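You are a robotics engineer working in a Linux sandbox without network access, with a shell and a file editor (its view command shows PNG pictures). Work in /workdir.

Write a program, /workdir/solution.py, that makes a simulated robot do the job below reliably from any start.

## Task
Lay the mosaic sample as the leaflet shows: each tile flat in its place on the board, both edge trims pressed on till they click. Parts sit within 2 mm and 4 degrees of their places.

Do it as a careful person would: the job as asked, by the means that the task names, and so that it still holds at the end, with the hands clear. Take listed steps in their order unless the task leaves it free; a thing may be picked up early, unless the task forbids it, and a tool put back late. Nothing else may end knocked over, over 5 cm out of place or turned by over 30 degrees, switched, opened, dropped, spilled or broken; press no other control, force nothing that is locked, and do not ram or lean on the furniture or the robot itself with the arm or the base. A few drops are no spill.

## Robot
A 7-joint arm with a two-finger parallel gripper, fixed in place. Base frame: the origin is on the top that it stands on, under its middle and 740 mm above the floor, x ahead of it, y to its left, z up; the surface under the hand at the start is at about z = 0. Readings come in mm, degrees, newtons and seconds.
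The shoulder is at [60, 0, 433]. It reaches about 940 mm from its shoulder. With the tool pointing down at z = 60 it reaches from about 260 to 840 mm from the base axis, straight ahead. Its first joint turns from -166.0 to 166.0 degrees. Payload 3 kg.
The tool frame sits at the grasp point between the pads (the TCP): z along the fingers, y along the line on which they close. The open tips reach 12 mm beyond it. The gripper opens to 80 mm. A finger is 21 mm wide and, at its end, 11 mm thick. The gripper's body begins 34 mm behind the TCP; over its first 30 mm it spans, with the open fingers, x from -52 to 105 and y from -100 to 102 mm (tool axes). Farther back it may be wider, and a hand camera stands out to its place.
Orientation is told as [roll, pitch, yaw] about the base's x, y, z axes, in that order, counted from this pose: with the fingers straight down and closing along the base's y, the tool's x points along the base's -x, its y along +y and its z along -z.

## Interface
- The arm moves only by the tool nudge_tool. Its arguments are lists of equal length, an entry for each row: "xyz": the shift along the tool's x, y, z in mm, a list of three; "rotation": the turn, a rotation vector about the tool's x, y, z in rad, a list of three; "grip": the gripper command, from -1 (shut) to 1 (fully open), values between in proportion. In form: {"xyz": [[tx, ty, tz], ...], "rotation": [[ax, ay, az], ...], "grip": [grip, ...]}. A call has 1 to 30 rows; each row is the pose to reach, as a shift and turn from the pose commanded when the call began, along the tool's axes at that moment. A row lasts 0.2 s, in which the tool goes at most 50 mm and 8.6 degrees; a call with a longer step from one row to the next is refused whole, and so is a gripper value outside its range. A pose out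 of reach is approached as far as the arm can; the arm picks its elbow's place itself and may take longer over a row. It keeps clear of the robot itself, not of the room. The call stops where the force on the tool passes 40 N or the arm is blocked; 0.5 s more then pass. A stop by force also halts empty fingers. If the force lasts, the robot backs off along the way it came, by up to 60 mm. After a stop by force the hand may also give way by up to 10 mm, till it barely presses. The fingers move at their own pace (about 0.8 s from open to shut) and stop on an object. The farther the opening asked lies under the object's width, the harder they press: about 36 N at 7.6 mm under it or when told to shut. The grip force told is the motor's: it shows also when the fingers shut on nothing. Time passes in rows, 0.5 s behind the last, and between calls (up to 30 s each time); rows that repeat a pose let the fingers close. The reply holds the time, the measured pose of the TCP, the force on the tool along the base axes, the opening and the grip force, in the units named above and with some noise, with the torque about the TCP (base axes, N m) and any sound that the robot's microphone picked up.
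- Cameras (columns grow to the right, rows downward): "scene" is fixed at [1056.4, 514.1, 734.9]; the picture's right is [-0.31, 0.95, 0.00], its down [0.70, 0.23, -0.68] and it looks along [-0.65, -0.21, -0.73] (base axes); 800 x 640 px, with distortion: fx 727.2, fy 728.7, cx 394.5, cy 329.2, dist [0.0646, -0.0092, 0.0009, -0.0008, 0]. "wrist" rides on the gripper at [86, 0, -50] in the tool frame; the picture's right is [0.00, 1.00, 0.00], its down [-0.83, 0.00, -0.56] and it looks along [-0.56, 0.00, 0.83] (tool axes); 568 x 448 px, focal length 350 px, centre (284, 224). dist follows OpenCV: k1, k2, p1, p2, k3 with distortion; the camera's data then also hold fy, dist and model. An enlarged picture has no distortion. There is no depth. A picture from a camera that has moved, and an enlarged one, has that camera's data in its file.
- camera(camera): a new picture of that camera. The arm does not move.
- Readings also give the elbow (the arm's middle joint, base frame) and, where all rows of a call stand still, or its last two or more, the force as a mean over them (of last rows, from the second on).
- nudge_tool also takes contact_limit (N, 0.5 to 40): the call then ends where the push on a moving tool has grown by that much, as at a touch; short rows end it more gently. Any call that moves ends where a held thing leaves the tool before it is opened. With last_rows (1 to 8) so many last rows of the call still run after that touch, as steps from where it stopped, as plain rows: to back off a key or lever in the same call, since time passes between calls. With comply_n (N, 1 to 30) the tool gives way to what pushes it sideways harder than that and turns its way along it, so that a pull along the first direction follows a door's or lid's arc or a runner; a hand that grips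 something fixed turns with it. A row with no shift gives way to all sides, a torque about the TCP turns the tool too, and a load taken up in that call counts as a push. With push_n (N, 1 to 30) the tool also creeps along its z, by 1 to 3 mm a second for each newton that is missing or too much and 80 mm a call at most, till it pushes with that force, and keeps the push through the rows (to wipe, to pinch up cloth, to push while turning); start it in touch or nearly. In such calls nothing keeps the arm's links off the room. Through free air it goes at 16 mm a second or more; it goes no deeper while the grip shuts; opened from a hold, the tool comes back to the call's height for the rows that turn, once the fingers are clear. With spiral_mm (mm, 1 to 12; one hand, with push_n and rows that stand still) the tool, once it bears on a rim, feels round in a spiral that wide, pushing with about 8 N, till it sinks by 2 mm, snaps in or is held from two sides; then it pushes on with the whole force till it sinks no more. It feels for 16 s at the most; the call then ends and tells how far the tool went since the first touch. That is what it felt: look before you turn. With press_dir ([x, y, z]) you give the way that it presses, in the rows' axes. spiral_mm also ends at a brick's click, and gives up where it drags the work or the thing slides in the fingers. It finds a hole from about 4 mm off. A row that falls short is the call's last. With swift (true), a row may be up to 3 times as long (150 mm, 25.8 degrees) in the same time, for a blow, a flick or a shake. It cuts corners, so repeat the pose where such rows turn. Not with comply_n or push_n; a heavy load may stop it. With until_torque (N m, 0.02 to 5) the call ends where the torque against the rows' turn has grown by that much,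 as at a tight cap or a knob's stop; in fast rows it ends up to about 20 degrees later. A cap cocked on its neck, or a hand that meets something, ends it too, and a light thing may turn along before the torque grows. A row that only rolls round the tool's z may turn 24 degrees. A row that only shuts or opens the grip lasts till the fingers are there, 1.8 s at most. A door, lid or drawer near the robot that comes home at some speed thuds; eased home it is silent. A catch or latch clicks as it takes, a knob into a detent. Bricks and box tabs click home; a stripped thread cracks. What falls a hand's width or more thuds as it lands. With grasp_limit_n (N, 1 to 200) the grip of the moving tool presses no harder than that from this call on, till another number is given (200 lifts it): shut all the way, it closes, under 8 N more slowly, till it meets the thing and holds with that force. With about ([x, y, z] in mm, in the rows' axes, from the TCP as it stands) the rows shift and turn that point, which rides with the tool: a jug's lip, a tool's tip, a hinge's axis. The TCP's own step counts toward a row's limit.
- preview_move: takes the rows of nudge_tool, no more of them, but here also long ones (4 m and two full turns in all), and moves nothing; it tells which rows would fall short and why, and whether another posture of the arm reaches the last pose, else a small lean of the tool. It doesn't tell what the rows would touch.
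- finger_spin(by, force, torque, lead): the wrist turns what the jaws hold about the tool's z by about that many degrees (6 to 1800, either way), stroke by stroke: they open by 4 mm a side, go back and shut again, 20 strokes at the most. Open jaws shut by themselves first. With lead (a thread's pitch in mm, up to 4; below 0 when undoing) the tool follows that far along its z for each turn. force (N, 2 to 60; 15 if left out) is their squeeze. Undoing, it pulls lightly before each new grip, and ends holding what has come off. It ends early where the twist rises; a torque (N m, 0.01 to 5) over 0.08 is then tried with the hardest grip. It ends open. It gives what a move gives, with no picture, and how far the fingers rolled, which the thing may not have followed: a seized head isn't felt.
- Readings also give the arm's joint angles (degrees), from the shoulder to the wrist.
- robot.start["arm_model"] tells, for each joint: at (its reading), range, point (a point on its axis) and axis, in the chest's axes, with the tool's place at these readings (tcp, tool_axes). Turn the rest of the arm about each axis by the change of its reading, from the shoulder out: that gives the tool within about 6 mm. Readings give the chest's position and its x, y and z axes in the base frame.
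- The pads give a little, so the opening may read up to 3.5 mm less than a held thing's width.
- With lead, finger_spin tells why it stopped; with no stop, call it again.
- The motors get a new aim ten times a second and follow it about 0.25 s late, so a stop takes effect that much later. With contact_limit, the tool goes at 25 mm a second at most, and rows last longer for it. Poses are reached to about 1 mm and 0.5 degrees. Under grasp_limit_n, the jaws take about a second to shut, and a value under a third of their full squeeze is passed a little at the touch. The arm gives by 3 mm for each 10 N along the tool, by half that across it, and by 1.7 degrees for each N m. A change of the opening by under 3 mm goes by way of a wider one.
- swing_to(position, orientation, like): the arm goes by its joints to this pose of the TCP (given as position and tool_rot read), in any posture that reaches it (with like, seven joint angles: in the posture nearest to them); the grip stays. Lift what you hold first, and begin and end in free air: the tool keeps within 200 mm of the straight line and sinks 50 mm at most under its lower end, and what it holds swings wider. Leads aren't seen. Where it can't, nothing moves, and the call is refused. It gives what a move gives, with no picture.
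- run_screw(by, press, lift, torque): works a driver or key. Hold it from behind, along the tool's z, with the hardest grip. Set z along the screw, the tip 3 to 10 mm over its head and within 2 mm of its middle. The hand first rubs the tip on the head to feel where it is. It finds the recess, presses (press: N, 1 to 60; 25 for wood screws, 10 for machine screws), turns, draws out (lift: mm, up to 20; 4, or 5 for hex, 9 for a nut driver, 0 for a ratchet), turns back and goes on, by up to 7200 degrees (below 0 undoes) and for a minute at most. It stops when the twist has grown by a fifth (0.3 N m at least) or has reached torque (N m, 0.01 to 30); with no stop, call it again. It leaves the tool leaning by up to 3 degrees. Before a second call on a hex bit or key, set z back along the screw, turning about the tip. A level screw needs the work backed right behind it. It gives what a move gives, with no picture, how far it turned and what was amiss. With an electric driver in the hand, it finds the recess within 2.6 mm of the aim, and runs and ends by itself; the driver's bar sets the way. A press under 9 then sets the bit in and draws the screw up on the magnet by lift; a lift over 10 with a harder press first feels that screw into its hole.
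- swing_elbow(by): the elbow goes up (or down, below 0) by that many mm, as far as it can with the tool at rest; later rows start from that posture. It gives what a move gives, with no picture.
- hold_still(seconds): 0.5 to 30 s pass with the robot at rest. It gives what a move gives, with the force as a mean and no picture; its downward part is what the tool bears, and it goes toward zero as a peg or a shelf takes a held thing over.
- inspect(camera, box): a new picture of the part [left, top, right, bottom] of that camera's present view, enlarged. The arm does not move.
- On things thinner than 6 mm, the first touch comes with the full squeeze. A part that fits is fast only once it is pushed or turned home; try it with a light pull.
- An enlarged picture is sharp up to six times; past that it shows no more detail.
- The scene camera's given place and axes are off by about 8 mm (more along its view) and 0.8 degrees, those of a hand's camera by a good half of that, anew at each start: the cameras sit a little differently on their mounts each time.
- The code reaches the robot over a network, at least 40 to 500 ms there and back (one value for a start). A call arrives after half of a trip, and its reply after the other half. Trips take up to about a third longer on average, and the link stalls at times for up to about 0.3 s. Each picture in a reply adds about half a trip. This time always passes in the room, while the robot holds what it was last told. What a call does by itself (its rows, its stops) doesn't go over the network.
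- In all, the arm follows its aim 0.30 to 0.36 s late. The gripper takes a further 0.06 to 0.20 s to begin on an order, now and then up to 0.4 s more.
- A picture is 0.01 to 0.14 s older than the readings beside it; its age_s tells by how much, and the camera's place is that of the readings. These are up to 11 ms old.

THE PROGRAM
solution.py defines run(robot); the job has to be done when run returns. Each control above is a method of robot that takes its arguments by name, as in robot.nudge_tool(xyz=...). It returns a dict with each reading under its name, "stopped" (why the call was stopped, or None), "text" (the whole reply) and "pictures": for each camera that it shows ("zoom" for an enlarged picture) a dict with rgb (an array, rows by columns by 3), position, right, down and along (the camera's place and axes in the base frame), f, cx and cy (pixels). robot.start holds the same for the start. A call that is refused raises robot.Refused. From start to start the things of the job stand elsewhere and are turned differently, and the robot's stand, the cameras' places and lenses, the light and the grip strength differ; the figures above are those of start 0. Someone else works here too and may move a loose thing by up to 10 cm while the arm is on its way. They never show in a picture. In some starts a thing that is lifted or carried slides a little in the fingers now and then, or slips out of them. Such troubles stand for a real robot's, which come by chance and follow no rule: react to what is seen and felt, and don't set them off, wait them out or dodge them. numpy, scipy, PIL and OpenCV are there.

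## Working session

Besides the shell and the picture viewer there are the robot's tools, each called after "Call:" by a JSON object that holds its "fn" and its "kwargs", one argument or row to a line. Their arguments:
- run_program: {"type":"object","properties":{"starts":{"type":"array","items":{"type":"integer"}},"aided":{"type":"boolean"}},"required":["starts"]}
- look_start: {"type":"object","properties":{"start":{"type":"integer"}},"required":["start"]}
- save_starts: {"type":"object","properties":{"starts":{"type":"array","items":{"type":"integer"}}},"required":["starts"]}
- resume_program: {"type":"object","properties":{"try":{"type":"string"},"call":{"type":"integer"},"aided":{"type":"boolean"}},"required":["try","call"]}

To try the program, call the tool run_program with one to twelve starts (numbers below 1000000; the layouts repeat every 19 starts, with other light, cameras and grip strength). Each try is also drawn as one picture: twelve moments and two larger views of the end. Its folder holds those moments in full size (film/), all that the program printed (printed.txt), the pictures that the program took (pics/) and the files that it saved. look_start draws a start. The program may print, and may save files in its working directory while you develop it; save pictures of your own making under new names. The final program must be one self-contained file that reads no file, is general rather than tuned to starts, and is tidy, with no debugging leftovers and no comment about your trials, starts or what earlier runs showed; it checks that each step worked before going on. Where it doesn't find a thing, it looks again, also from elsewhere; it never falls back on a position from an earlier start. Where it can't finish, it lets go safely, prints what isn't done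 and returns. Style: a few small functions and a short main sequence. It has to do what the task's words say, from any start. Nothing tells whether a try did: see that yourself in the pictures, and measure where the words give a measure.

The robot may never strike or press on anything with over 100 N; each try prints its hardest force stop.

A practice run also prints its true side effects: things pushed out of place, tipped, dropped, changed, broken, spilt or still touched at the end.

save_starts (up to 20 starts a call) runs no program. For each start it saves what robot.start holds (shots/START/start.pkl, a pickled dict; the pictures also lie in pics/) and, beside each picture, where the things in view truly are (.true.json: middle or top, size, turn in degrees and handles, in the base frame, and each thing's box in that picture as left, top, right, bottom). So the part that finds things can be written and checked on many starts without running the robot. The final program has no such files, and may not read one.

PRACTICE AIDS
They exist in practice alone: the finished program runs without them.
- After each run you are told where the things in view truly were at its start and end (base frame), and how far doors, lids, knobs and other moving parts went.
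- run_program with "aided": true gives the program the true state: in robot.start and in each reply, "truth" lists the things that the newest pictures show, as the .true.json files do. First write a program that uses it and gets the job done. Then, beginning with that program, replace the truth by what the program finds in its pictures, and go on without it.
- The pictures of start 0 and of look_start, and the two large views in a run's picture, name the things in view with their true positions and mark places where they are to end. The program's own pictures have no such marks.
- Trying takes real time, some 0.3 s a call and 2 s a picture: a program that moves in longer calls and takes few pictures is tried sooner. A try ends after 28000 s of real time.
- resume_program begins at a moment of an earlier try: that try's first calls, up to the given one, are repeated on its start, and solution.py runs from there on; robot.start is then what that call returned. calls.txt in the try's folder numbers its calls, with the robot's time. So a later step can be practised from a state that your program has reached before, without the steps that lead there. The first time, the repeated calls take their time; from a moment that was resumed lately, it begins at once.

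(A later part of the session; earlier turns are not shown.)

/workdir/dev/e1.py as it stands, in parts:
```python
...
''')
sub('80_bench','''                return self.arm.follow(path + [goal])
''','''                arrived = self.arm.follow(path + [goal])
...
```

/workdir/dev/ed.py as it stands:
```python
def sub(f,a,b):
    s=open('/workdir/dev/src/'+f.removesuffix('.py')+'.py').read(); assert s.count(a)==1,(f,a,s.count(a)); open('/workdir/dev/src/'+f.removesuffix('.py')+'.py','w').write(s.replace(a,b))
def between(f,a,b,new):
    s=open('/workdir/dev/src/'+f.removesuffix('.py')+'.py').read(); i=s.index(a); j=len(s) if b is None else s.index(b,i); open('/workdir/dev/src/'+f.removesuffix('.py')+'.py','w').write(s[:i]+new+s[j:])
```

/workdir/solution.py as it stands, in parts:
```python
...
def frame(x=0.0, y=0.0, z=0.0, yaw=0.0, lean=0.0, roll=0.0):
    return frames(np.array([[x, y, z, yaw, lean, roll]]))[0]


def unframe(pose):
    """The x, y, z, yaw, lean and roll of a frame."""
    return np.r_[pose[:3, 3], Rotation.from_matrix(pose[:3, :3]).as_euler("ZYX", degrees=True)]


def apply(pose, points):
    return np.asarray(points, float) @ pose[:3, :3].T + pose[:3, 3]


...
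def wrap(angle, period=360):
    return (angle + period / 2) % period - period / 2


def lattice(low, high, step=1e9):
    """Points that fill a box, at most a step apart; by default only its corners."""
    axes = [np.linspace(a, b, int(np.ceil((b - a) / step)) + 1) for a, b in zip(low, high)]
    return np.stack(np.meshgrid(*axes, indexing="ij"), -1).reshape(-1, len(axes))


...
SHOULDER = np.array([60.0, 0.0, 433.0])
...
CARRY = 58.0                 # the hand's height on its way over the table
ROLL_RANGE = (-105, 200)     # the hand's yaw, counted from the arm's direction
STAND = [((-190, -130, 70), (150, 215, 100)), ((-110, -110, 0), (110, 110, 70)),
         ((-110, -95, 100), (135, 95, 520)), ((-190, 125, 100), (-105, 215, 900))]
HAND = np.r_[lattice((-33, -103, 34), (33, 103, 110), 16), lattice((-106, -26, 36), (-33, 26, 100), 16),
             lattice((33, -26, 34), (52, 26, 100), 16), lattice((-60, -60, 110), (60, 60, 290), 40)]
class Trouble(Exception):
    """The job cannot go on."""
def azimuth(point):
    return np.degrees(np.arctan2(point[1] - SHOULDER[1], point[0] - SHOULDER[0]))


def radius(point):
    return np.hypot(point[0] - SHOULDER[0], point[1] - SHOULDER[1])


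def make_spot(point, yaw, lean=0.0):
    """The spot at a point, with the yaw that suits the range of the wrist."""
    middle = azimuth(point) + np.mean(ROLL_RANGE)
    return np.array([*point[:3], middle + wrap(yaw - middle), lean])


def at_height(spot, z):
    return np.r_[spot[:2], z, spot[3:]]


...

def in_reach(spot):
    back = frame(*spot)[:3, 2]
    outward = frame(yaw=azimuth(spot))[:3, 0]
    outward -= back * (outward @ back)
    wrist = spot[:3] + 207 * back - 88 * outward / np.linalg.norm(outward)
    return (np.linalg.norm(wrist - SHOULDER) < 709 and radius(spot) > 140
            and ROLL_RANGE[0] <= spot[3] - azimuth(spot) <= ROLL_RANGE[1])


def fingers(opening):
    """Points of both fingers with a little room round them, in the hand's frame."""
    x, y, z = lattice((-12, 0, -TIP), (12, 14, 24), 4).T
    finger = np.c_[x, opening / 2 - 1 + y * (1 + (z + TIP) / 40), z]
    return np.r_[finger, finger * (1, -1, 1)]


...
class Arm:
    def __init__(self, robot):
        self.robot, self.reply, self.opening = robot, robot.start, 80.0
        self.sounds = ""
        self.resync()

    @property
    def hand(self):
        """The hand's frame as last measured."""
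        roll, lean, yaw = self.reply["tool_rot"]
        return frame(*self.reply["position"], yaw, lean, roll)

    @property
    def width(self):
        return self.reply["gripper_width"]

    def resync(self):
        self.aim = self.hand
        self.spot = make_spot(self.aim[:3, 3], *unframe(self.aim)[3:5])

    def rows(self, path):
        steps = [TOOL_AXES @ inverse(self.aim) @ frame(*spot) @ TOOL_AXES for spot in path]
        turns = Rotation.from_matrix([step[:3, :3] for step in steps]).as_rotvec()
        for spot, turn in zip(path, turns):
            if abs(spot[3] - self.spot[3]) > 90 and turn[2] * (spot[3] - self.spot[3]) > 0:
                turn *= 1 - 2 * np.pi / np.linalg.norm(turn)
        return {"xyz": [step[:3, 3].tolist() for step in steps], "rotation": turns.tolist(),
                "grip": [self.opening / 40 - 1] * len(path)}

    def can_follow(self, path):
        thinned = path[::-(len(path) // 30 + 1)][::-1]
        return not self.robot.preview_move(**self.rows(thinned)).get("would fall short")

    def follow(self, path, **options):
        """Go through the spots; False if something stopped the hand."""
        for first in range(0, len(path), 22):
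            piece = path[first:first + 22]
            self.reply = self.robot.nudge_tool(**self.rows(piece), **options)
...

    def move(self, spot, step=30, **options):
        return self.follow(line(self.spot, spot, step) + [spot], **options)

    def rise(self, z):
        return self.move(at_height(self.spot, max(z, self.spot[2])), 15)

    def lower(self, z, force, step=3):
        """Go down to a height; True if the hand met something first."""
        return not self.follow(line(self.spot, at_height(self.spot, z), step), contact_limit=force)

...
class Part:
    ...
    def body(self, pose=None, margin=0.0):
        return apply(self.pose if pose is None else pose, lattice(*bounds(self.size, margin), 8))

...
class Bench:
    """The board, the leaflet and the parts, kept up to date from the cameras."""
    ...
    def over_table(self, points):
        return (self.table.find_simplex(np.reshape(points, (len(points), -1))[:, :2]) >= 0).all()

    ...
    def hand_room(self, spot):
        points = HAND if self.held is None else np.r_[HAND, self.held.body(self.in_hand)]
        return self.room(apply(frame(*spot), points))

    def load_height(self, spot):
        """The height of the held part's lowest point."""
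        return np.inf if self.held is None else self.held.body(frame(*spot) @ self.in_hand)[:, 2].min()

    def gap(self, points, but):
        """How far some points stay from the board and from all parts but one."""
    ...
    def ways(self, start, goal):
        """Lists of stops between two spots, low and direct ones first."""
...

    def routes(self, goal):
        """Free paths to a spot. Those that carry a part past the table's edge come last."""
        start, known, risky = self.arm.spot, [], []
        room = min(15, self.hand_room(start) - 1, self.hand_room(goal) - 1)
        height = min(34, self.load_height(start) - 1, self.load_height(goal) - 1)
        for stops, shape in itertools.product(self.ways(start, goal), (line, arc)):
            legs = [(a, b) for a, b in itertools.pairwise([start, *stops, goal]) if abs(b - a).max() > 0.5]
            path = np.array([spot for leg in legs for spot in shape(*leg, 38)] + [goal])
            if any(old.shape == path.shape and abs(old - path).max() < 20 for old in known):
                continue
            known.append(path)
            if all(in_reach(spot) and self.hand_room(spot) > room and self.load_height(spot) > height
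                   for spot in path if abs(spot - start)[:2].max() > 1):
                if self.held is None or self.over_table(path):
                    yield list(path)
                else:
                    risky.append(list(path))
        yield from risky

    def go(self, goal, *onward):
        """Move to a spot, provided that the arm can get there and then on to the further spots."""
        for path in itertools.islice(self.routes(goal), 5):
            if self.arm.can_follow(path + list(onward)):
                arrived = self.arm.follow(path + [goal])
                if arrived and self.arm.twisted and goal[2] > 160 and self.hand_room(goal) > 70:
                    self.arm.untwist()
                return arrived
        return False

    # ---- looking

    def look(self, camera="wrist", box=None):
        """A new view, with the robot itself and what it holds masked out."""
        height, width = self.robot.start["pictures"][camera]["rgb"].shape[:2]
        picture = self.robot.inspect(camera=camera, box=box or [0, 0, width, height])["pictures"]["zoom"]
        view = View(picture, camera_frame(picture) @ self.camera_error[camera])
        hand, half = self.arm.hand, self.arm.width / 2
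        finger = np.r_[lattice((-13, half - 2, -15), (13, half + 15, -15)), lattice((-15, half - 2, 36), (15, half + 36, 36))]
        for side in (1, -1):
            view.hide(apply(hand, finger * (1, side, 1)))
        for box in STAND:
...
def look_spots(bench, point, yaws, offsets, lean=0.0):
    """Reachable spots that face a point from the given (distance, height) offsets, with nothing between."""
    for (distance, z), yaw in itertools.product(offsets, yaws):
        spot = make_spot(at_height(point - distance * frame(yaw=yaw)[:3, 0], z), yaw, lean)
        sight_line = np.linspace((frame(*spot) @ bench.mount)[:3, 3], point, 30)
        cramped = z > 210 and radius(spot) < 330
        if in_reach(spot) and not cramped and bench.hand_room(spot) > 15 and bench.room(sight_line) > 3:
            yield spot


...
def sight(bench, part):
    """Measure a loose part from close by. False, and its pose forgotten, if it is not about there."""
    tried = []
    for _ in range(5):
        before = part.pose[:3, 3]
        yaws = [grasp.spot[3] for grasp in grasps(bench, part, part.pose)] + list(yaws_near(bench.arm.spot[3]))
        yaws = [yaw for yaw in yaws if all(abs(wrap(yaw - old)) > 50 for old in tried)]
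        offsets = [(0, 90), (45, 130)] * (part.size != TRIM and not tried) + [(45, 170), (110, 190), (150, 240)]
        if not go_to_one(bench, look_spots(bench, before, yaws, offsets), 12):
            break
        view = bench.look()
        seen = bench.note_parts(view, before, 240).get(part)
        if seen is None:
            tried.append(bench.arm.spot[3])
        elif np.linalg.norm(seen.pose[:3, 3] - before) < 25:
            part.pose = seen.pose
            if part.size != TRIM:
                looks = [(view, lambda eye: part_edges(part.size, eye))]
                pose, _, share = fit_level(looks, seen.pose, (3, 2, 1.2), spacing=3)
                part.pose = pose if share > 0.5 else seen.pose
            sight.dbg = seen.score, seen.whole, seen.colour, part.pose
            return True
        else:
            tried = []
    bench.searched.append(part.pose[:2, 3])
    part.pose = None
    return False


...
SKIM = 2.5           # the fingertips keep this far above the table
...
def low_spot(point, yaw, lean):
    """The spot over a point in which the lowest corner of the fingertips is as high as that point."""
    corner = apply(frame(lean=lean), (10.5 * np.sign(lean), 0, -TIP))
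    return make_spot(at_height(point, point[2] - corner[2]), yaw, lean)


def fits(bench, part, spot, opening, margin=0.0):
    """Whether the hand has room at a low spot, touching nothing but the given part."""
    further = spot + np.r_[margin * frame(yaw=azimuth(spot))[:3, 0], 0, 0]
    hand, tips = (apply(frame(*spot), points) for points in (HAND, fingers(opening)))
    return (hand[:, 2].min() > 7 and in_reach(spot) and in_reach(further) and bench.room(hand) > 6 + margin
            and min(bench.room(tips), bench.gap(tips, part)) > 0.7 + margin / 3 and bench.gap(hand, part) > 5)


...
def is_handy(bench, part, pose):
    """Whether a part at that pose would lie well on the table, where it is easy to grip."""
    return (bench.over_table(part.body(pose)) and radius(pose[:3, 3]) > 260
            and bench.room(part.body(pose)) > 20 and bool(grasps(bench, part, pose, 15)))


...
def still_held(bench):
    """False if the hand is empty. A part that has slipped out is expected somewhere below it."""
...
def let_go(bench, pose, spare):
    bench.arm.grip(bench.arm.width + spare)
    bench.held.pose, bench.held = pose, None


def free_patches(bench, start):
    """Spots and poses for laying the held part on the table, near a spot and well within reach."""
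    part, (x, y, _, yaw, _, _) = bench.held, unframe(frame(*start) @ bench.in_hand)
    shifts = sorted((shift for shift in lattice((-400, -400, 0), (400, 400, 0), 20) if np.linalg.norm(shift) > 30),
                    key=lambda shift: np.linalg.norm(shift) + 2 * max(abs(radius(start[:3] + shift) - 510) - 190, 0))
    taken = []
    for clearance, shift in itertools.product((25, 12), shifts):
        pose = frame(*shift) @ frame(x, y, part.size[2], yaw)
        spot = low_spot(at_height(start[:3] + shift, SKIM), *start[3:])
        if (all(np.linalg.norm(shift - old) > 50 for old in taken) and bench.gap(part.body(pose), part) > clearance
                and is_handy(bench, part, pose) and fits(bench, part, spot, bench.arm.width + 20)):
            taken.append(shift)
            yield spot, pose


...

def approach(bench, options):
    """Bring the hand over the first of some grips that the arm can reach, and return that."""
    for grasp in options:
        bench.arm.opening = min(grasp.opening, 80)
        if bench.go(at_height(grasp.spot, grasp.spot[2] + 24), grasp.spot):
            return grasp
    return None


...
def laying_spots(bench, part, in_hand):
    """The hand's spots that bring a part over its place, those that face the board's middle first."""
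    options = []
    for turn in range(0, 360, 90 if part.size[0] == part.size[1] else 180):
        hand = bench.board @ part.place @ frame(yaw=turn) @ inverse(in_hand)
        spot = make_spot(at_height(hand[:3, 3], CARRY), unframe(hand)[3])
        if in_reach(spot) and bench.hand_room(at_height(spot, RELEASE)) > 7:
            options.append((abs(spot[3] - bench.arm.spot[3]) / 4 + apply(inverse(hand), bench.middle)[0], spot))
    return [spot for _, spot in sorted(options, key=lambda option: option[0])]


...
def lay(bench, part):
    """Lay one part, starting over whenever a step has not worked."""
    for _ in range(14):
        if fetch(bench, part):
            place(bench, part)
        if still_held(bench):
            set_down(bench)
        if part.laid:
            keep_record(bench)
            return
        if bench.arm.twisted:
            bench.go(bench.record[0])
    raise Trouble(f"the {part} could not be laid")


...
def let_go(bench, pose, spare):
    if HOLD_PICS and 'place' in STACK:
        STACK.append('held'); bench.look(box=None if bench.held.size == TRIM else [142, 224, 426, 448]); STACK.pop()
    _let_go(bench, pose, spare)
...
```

```bash
cd /workdir/dev; python3 - <<'E'
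from ed import *
sub('70_arm','''ROLL_RANGE = (-105, 200)     # the hand's yaw, counted from the arm's direction
''','''ROLL_RANGE = (-105, 200)     # the hand's yaw, counted from the arm's direction
NEAR = 300.0                 # within this radius the arm needs its wrist swung to the far side of the hand
''')
between('70_arm','def in_reach(','def fingers(','''def in_reach(spot, swung=None, near=NEAR):
    """Whether the arm reaches a spot: with its wrist swung round or not, by default as the spot requires."""
    if radius(spot) < NEAR if swung is None else swung:
        return 110 < radius(spot) < 420 and spot[2] < 140
    back = frame(*spot)[:3, 2]
    outward = frame(yaw=azimuth(spot))[:3, 0]
    outward -= back * (outward @ back)
    wrist = spot[:3] + 207 * back - 88 * outward / np.linalg.norm(outward)
    return (np.linalg.norm(wrist - SHOULDER) < 709 and radius(spot) >= near + 25 * (spot[2] > 140)
            and ROLL_RANGE[0] <= spot[3] - azimuth(spot) <= ROLL_RANGE[1])


''')
sub('70_arm','''        self.sounds = ""
''','''        self.sounds = ""
        self.side = 0            # the way in which the wrist is swung round, if it is
''')
between('70_arm','    @property\n    def twisted','    def move(','''    @property
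    def twisted(self):
        """Whether the elbow or the wrist has wandered sideways, which costs reach and may bring it to the wall."""
        joints = self.reply["joint angles"]
        return abs(joints[2]) > 20 or abs(joints[4]) > 45

    def swing(self, spot, side):
        """Go by the joints to an upright spot, with the elbow up and the wrist plain or swung to one side."""
        heading = azimuth(spot)
        like = [heading, 15 + 12 * abs(side), 0, 145, 145 * side, 20 - 35 * abs(side), heading - spot[3] - 145 * side]
        try:
            self.reply = self.robot.swing_to(position=spot[:3].tolist(), orientation=[0, 0, wrap(spot[3])], like=like)
        except self.robot.Refused:
            return False
        self.resync()
        self.side = side
        return not self.reply["stopped"]

    def untwist(self):
        self.reply = self.robot.swing_elbow(by=200)
        self.resync()
        self.swing(self.spot, 0)

''')
between('80_bench','    def routes(','    # ---- looking','''    def routes(self, goal):
        """Free paths to a spot. Those that carry a part past the table's edge come last."""
        start, known, risky = self.arm.spot, [], []
        room = min(15, self.hand_room(start) - 1, self.hand_room(goal) - 1)
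        height = min(34, self.load_height(start) - 1, self.load_height(goal) - 1)
        near = min(NEAR, radius(start) - 25) - 10
        for stops, shape in itertools.product(self.ways(start, goal), (line, arc)):
            legs = [(a, b) for a, b in itertools.pairwise([start, *stops, goal]) if abs(b - a).max() > 0.5]
            path = np.array([spot for leg in legs for spot in shape(*leg, 38)] + [goal])
            if any(old.shape == path.shape and abs(old - path).max() < 20 for old in known):
                continue
            known.append(path)
            if all(in_reach(spot, bool(self.arm.side), near) and self.hand_room(spot) > room
                   and self.load_height(spot) > height for spot in path if abs(spot - start)[:2].max() > 1):
                if self.held is None or self.over_table(path):
                    yield list(path)
                else:
                    risky.append(list(path))
        yield from risky

    def travel(self, goal, *onward):
        """Move to a spot, provided that the arm can get there and then on to the further spots."""
        for path in itertools.islice(self.routes(goal), 5):
            if self.arm.can_follow(path + list(onward)):
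                return self.arm.follow(path + [goal])
        return False

    def swing_wrist(self, side, roll):
        """Change the wrist's posture at a roomy place between the stand and the board."""
        places = []
        for heading in azimuth(self.middle) + np.array([0, 15, -15, 30, -30, 45, -45]):
            facing = frame(*SHOULDER[:2], 130, heading)
            yaw = heading + np.clip(roll, ROLL_RANGE[0] + 10, ROLL_RANGE[1] - 10)
            swept = [np.r_[apply(facing, point), yaw, 0] for point in ((350, 0, 0), (400, -100 * (side or self.arm.side), 0))]
            places.append((min(50, *map(self.hand_room, swept)) - abs(heading - azimuth(self.middle)) / 5, swept[0]))
        place = max(places, key=lambda option: option[0])[1]
        if not self.travel(place):
            self.arm.rise(130)
        return self.arm.spot[2] > 100 and self.arm.swing(place, side)

    def go(self, goal, *onward):
        """Travel to a spot in the posture that suits it, and straighten the arm out where there is room."""
        arm, roll = self.arm, goal[3] - azimuth(goal)
        side = -1 if roll > 45 + 20 * arm.side else 1
        if radius(goal) >= NEAR and not (side == arm.side and all(in_reach(spot, True) for spot in (goal, *onward))):
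            side = 0
        if arm.side not in (0, side) and not self.swing_wrist(0, arm.spot[3] - azimuth(arm.spot)):
            return False
        if arm.side != side and not self.swing_wrist(side, roll):
            return False
        arrived = self.travel(goal, *onward)
        if not arrived and side == 0 and arm.twisted and self.board is not None:
            arrived = self.swing_wrist(0, arm.spot[3] - azimuth(arm.spot)) and self.travel(goal, *onward)
        if arrived and arm.twisted and goal[2] > 160 and self.hand_room(goal) > 70:
            arm.untwist()
        return arrived

''')
sub('85_look','''        cramped = z > 210 and radius(spot) < 330
        if in_reach(spot) and not cramped and bench''','''        if in_reach(spot) and bench''')
sub('85_look',"[(45, 170), (110, 190), (150, 240)]","[(45, 170), (110, 190), (150, 240), (220, 240)]")
between('90_job','def free_patches','def approach','''def free_patches(bench):
    """Spots and poses for laying the held part on the table, near by and well within reach."""
    part, start, taken = bench.held, bench.arm.spot, []
    roll = start[3] - azimuth(start)
    points = sorted((start[:3] + shift for shift in lattice((-400, -400, 0), (400, 400, 0), 20) if np.linalg.norm(shift) > 30),
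                    key=lambda point: np.linalg.norm(point - start[:3]) + 2 * max(abs(radius(point) - 520) - 180, 0))
    for clearance, point, turn in itertools.product((25, 12), points, (0, 40 * np.sign(45 - roll))):
        spot = low_spot(at_height(point, SKIM), azimuth(point) + roll + turn, start[4])
        x, y, _, yaw, _, _ = unframe(frame(*spot) @ bench.in_hand)
        pose = frame(x, y, part.size[2], yaw)
        if (all(np.linalg.norm(point - old) > 50 for old in taken) and bench.gap(part.body(pose), part) > clearance
                and is_handy(bench, part, pose) and fits(bench, part, spot, bench.arm.width + 20)):
            taken.append(point)
            yield spot, pose


def set_down(bench):
    """Lay the held part on a free patch of the table."""
    arm = bench.arm
    for spot, pose in itertools.islice(free_patches(bench), 12):
        arrived = bench.go(at_height(spot, CARRY), spot)
        if arrived:
            arm.lower(spot[2], 4)
        if still_held(bench) and arrived:
            let_go(bench, pose, 14)
        if bench.held is None:
            arm.rise(CARRY)
            return
    raise Trouble(f"there is no room to put the {bench.held} down")


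''')
sub('90_job','''        if bench.arm.twisted:
            bench.go(bench.record[0])
''','')
sub('90_job',"radius(pose[:3, 3]) > 260","radius(pose[:3, 3]) > 280")
E
cat > p2.py <<'E'

import re
def run(robot):
    bench = Bench(robot); arm = bench.arm; arm.opening = 40
    bench.board = frame(450, -35); bench.leaflet = frame(428, 359, 0, 10) @ frame(0, -96)
    def scan(name, start, way):
        ok = bench.go(start)
        path = [start + np.r_[way, 0, 0, 0] * k for k in range(1, 31)]
        s = robot.preview_move(**arm.rows(path)).get('would fall short')
        k = int(re.search(r'row (\d+)', s).group(1)) - 2 if s else 29
        print(name, ok, np.round(arm.reply['joint angles']).astype(int), 'last', path[k].round(), 'room %.1f' % bench.room(apply(frame(*path[k]), HAND)), '' if not s else 'body' if 'body' in s.split(';')[0] else 'joint')
    for y in (-100, 0, 150):
        scan('flat', make_spot((215, y, 30), 180), (-2, 0))
    scan('flat24', make_spot((205, 0, 30), 180, -24), (-2, 0))
    scan('end', make_spot((280, 0, 30), 90), (-2, 0))
    scan('side', make_spot((50, -200, 30), 90), (0, 2))
    scan('side end', make_spot((50, -270, 30), 180), (0, 2))
    scan('lean42', make_spot((205, -40, 30), 0, 42), (-2, 0))
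    scan('lean42', make_spot((205, 150, 30), 0, 42), (-2, 0))
    scan('high', make_spot((215, 0, 130), 180), (-2, 0))
    print(bench.go(make_spot((500, 0, 200), 90)), arm.reply['joint angles'])
E
cat src/*.py p2.py > ../solution.py
```

```text
(no output)
```

Call:
{"fn": "run_program", "kwargs": {
  "starts": [18]
}}

```text
start 18: the program ran to its end; ended at 108 s after 70 calls; force stops 0; side effects: none; picture: runs/025_start18/film.png
truly, at the start (base frame, mm): sample board middle [438.0, -35.0, 11.0], turned 0.0 degrees; large mosaic tile middle [644.0, -90.0, 5.0], turned -85.0 degrees; long mosaic tile middle [253.0, -137.0, 5.0], turned 137.0 degrees; small mosaic tile middle [754.0, 137.0, 5.0], turned -41.0 degrees; long mosaic tile middle [275.0, -28.0, 5.0], turned -45.0 degrees; long mosaic tile middle [499.0, -149.0, 5.0], turned 116.0 degrees; large mosaic tile middle [360.0, 139.0, 5.0], turned 10.0 degrees; long mosaic tile middle [204.0, 23.0, 5.0], turned -61.0 degrees; small mosaic tile middle [157.0, -47.0, 5.0], turned 38.0 degrees; small mosaic tile middle [742.0, 83.0, 5.0], turned -58.0 degrees; long mosaic tile middle [850.0, 62.0, 5.0], turned -13.0 degrees; edge trim middle [529.0, 69.0, 6.0], turned -3.0 degrees; edge trim middle [507.0, 164.0, 6.0], turned -3.0 degrees; leaflet middle [428.0, 359.0, 133.0], turned 10.0 degrees
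truly, at the end (base frame, mm): sample board middle [438.0, -35.0, 11.0], turned 0.0 degrees; large mosaic tile middle [644.0, -90.0, 5.0], turned -85.0 degrees; long mosaic tile middle [253.0, -137.0, 5.0], turned 137.0 degrees; small mosaic tile middle [754.0, 137.0, 5.0], turned -41.0 degrees; long mosaic tile middle [275.0, -28.0, 5.0], turned -45.0 degrees; long mosaic tile middle [499.0, -149.0, 5.0], turned 116.0 degrees; large mosaic tile middle [360.0, 139.0, 5.0], turned 10.0 degrees; long mosaic tile middle [204.0, 23.0, 5.0], turned -61.0 degrees; small mosaic tile middle [157.0, -47.0, 5.0], turned 38.0 degrees; small mosaic tile middle [742.0, 83.0, 5.0], turned -58.0 degrees; long mosaic tile middle [850.0, 62.0, 5.0], turned -13.0 degrees; edge trim middle [529.0, 69.0, 6.0], turned -3.0 degrees; edge trim middle [507.0, 164.0, 6.0], turned -3.0 degrees; leaflet middle [428.0, 359.0, 133.0], turned 10.0 degrees
flat True [ -60   39   11  155 -152   15  -79] last [ 199. -100.   30.  180.    0.] room 2.0 body
flat False [ -60   39   11  155 -152   15  -79] last [155.   0.  30. 180.   0.] room -35.0 body
flat True [ -26   49   34  158 -128   33  -49] last [201. 150.  30. 180.   0.] room 3.7 body
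flat24 True [  12   49  -22  148 -124  -17  -64] last [175.   0.  30. 180. -24.] room -3.7 body
end False [  5  41  -6 171  -7 -33 -83] last [220.   0.  30.  90.   0.] room -13.0 joint
side False [  5  41  -6 171  -7 -33 -83] last [  50. -140.   30.   90.    0.] room -10.0 joint
side end True [-78  40  -2 142 143   2 -43] last [  50. -234.   30. -180.    0.] room 6.0 body
lean42 False [ -13   50    7  130  163  -33 -170] last [145. -40.  30.   0.  42.] room -29.0 joint
lean42 False [ -13   50    7  130  163  -33 -170] last [145. 150.  30.   0.  42.] room -6.4 joint
high True [ -18   13    2  168 -152    1  -43] last [211.   0. 130. 180.   0.] room 21.0 body
True [-12.0, 9.4, 11.1, 149.0, -4.6, 21.8, -86.7]
```

```bash
cd /workdir/dev; ls; wc -l src/*.py; cat src/10_kit.py src/20_geo.py src/70_arm.py
```

```text
all.py
an.sh
build.py
cl.py
col.py
ds.py
ds2.py
ds_scene.pkl
ds_wrist.pkl
e1.py
e2.py
e3.py
e4.py
e5.py
e6.py
ed.py
elb.py
ev.pkl
ev.py
ev2.py
exp1.py
g4.py
g5.py
g6.py
geo.py
geo2.py
geo3.py
kin.py
lay.py
lib.py
lib0.py
overlay.py
p1.py
p2.py
show.py
src
src_v2
src_v3
t1.py
t10.py
t11.py
t2.py
t3.py
t4.py
t5.py
t6.py
t7.py
t8.py
t9.py
tr.sh
trace.lst
x3.npy
x3b.npy
   46 src/10_kit.py
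   59 src/20_geo.py
   50 src/30_view.py
   60 src/40_pattern.py
  106 src/50_edges.py
   41 src/55_outline.py
  139 src/60_parts.py
  172 src/70_arm.py
  220 src/80_bench.py
  223 src/85_look.py
  370 src/90_job.py
 1486 total
"""Lay the mosaic sample: ten tiles into their pockets, then both edge trims onto their studs.

Lengths are in mm and angles in degrees. A frame is a 4 x 4 matrix. The hand's frame sits at the
grasp point with z up, y along the closing line and x pointing away from the hand camera.
"""
import copy
import itertools
from dataclasses import dataclass

import cv2
import numpy as np
from scipy.ndimage import gaussian_filter1d, map_coordinates
from scipy.optimize import least_squares, linear_sum_assignment, minimize
from scipy.spatial import Delaunay
from scipy.spatial.transform import Rotation

# ---------------------------------------------------------------- the kit

LARGE, LONG, SMALL, TRIM = (49, 49, 10), (49, 23, 10), (23, 23, 10), (184, 14, 11)
TILES = [LARGE, LONG, SMALL]
NAMES = {LARGE: "large tile", LONG: "long tile", SMALL: "small tile", TRIM: "edge trim"}

# The leaflet's steps in their order: colour, size and (x, y, yaw) from the middle of the grid.
STEPS = [
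    ("white", LONG, (-65, -26, 0)), ("blue", LARGE, (-65, 13, 0)),
    ("teal", LONG, (-26, -13, 90)), ("black", SMALL, (-26, 26, 0)),
    ("white", LARGE, (13, -13, 0)), ("grey", LONG, (13, 26, 0)),
    ("blue", SMALL, (52, -26, 0)), ("black", LONG, (52, 13, 90)),
    ("blue", LONG, (78, -13, 90)), ("teal", SMALL, (78, 26, 0)),
    ("gold", TRIM, (0, -47.5, 0)), ("gold", TRIM, (0, 47.5, 0)),
]

# How the tiles look against the wood of the table, in the terms of colour_of().
COLOURS = {"blue": (-0.22, -0.58, 0.35), "teal": (0.04, -0.79, 0.03), "white": (0.75, -0.37, -1.08),
           "grey": (0.07, -0.43, -0.85), "black": (-1.3, -0.47, -0.73)}

BOARD_TOP = 16.0
BOARD_SIZE, BOARD_MIDDLE = (228, 124, BOARD_TOP), np.array([-12, 0.65, BOARD_TOP])
LABEL = ((-121, -54), (-101, 54))
RIBS = [((-91, -39), (91, -39)), ((-91, 39), (91, 39)), ((-91, -13), (-39, -13)),
        ((-39, 13), (39, 13)), ((39, -13), (65, -13)), ((65, 13), (91, 13))]
RIBS += [((x, -39), (x, 39)) for x in (-91, -39, -13, 39, 65, 91)]
GRID_SIZE, STUD_SIZE, STUD_X, STUD_Y = (184, 80, 4.2), (7, 7, 6), 65, 47.5

# The leaflet's frame sits in the middle of its lower edge, with y pointing behind it.
SHEET_WIDTH, SHEET_LENGTH, SHEET_LEAN, LEAFLET_DEPTH = 420, 297, 28, 193


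# ---------------------------------------------------------------- geometry

def frames(rows):
    """Many frames at once, from rows of x, y, z, yaw, lean and roll."""
    out = np.tile(np.eye(4), (len(rows), 1, 1))
    out[:, :3, :3] = Rotation.from_euler("ZYX", rows[:, 3:], degrees=True).as_matrix()
    out[:, :3, 3] = rows[:, :3]
    return out


def frame(x=0.0, y=0.0, z=0.0, yaw=0.0, lean=0.0, roll=0.0):
    return frames(np.array([[x, y, z, yaw, lean, roll]]))[0]


def unframe(pose):
    """The x, y, z, yaw, lean and roll of a frame."""
    return np.r_[pose[:3, 3], Rotation.from_matrix(pose[:3, :3]).as_euler("ZYX", degrees=True)]


def apply(pose, points):
    return np.asarray(points, float) @ pose[:3, :3].T + pose[:3, 3]


def inverse(pose):
    return np.linalg.inv(pose)


def wrap(angle, period=360):
    return (angle + period / 2) % period - period / 2


def lattice(low, high, step=1e9):
    """Points that fill a box, at most a step apart; by default only its corners."""
    axes = [np.linspace(a, b, int(np.ceil((b - a) / step)) + 1) for a, b in zip(low, high)]
    return np.stack(np.meshgrid(*axes, indexing="ij"), -1).reshape(-1, len(axes))


def bounds(size, margin=0.0):
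    """The box of a part in its own frame, which sits in the middle of its top face."""
    x, y, z = size
    return np.array([-x / 2, -y / 2, -z]) - margin, np.array([x / 2, y / 2, 0]) + margin


def box_distance(points, low, high):
    outside = np.maximum(np.subtract(low, points), np.subtract(points, high))
    return np.linalg.norm(outside.clip(0), axis=-1) + outside.max(-1).clip(max=0)


def on_sheet(points):
    """Points given along and up the leaflet's face, in the leaflet's frame."""
    along, up = np.asarray(points, float).T
    lean = np.radians(SHEET_LEAN)
    return np.c_[along, up * np.sin(lean), 2 + up * np.cos(lean)]


def ramp(value, zero, one):
    return np.clip((value - zero) / (one - zero), 0, 1)


# ---------------------------------------------------------------- the arm
# A spot is an array (x, y, z, yaw, lean) of the hand; its yaw counts on past half a turn.

TOOL_AXES = np.diag([-1.0, 1.0, -1.0, 1.0])
SHOULDER = np.array([60.0, 0.0, 433.0])
TIP = 12.0                   # the fingertips reach this far beyond the grasp point
CARRY = 58.0                 # the hand's height on its way over the table
ROLL_RANGE = (-105, 200)     # the hand's yaw, counted from the arm's direction
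NEAR = 300.0                 # within this radius the arm needs its wrist swung to the far side of the hand
STAND = [((-190, -130, 70), (150, 215, 100)), ((-110, -110, 0), (110, 110, 70)),
         ((-110, -95, 100), (135, 95, 520)), ((-190, 125, 100), (-105, 215, 900))]
HAND = np.r_[lattice((-33, -103, 34), (33, 103, 110), 16), lattice((-106, -26, 36), (-33, 26, 100), 16),
             lattice((33, -26, 34), (52, 26, 100), 16), lattice((-60, -60, 110), (60, 60, 290), 40)]


class Trouble(Exception):
    """The job cannot go on."""


def azimuth(point):
    return np.degrees(np.arctan2(point[1] - SHOULDER[1], point[0] - SHOULDER[0]))


def radius(point):
    return np.hypot(point[0] - SHOULDER[0], point[1] - SHOULDER[1])


def make_spot(point, yaw, lean=0.0):
    """The spot at a point, with the yaw that suits the range of the wrist."""
    middle = azimuth(point) + np.mean(ROLL_RANGE)
    return np.array([*point[:3], middle + wrap(yaw - middle), lean])


def at_height(spot, z):
    return np.r_[spot[:2], z, spot[3:]]


def gate(spot, heading):
    """The spot itself or, near the stand, an upright one further out, where the arm is free to rise and turn."""
    while radius(spot) < 360:
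        spot = np.r_[spot[:3] + 10 * frame(yaw=heading)[:3, 0], spot[3], 0]
    return spot


def in_reach(spot, swung=None, near=NEAR):
    """Whether the arm reaches a spot: with its wrist swung round or not, by default as the spot requires."""
    if radius(spot) < NEAR if swung is None else swung:
        return 110 < radius(spot) < 420 and spot[2] < 140
    back = frame(*spot)[:3, 2]
    outward = frame(yaw=azimuth(spot))[:3, 0]
    outward -= back * (outward @ back)
    wrist = spot[:3] + 207 * back - 88 * outward / np.linalg.norm(outward)
    return (np.linalg.norm(wrist - SHOULDER) < 709 and radius(spot) >= near + 25 * (spot[2] > 140)
            and ROLL_RANGE[0] <= spot[3] - azimuth(spot) <= ROLL_RANGE[1])


def fingers(opening):
    """Points of both fingers with a little room round them, in the hand's frame."""
    x, y, z = lattice((-12, 0, -TIP), (12, 14, 24), 4).T
    finger = np.c_[x, opening / 2 - 1 + y * (1 + (z + TIP) / 40), z]
    return np.r_[finger, finger * (1, -1, 1)]


def line(start, end, step):
    count = int(max(np.linalg.norm(end[:3] - start[:3]) / step, np.linalg.norm(end[3:] - start[3:]) / 7.5)) + 1
    return list(np.linspace(start, end, count + 1)[1:])


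def arc(start, end, step):
    """Spots from one to another, swinging round the arm's first joint."""
    first, last = (np.r_[np.radians(azimuth(spot)), radius(spot), spot[2:]] for spot in (start, end))
    path = np.linspace(first, last, int(1.15 * len(line(start, end, step))) + 2)[1:]
    return [np.r_[SHOULDER[0] + r * np.cos(a), SHOULDER[1] + r * np.sin(a), rest] for a, r, *rest in path]


class Arm:
    def __init__(self, robot):
        self.robot, self.reply, self.opening = robot, robot.start, 80.0
        self.sounds = ""
        self.side = 0            # the way in which the wrist is swung round, if it is
        self.resync()

    @property
    def hand(self):
        """The hand's frame as last measured."""
        roll, lean, yaw = self.reply["tool_rot"]
        return frame(*self.reply["position"], yaw, lean, roll)

    @property
    def width(self):
        return self.reply["gripper_width"]

    def resync(self):
        self.aim = self.hand
        self.spot = make_spot(self.aim[:3, 3], *unframe(self.aim)[3:5])

    def rows(self, path):
        steps = [TOOL_AXES @ inverse(self.aim) @ frame(*spot) @ TOOL_AXES for spot in path]
        turns = Rotation.from_matrix([step[:3, :3] for step in steps]).as_rotvec()
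        for spot, turn in zip(path, turns):
            if abs(spot[3] - self.spot[3]) > 90 and turn[2] * (spot[3] - self.spot[3]) > 0:
                turn *= 1 - 2 * np.pi / np.linalg.norm(turn)
        return {"xyz": [step[:3, 3].tolist() for step in steps], "rotation": turns.tolist(),
                "grip": [self.opening / 40 - 1] * len(path)}

    def can_follow(self, path):
        thinned = path[::-(len(path) // 30 + 1)][::-1]
        return not self.robot.preview_move(**self.rows(thinned)).get("would fall short")

    def follow(self, path, **options):
        """Go through the spots; False if something stopped the hand."""
        for first in range(0, len(path), 22):
            piece = path[first:first + 22]
            self.reply = self.robot.nudge_tool(**self.rows(piece), **options)
            self.sounds += str(self.reply.get("heard", ""))
            self.spot, self.aim = piece[-1], frame(*piece[-1])
            if self.reply["stopped"] or np.linalg.norm(self.hand[:3, 3] - self.spot[:3]) > 8:
                self.resync()
                return False
        return True

    @property
    def twisted(self):
        """Whether the elbow or the wrist has wandered sideways, which costs reach and may bring it to the wall."""
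        joints = self.reply["joint angles"]
        return abs(joints[2]) > 20 or abs(joints[4]) > 45

    def swing(self, spot, side):
        """Go by the joints to an upright spot, with the elbow up and the wrist plain or swung to one side."""
        heading = azimuth(spot)
        like = [heading, 15 + 12 * abs(side), 0, 145, 145 * side, 20 - 35 * abs(side), heading - spot[3] - 145 * side]
        try:
            self.reply = self.robot.swing_to(position=spot[:3].tolist(), orientation=[0, 0, wrap(spot[3])], like=like)
        except self.robot.Refused:
            return False
        self.resync()
        self.side = side
        return not self.reply["stopped"]

    def untwist(self):
        self.reply = self.robot.swing_elbow(by=200)
        self.resync()
        self.swing(self.spot, 0)

    def move(self, spot, step=30, **options):
        return self.follow(line(self.spot, spot, step) + [spot], **options)

    def rise(self, z):
        return self.move(at_height(self.spot, max(z, self.spot[2])), 15)

    def lower(self, z, force, step=3):
        """Go down to a height; True if the hand met something first."""
        return not self.follow(line(self.spot, at_height(self.spot, z), step), contact_limit=force)

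    def grip(self, opening, **options):
        self.opening = min(opening, 80)
        self.follow([self.spot] * 3, **options)

    def settle(self, spot, within, turn=180.0):
        """Ease to a spot again and again, till the readings lie within the given error of it."""
        self.move(spot, 3)
        for attempt in range(40):
            error = unframe(inverse(frame(*spot)) @ self.hand)
            slack = 1 + attempt / 40
            askew = abs(error[3]) > turn * slack
            if (abs(error[:3]) < np.multiply(within, slack)).all() and not askew:
                return True
            self.aim = self.aim @ frame(*0.15 * error)
            self.follow([spot + (0, 0, 0.5, (-1) ** attempt * 2 * askew, 0)] * (1 + 2 * askew) + [spot])
        return False
```

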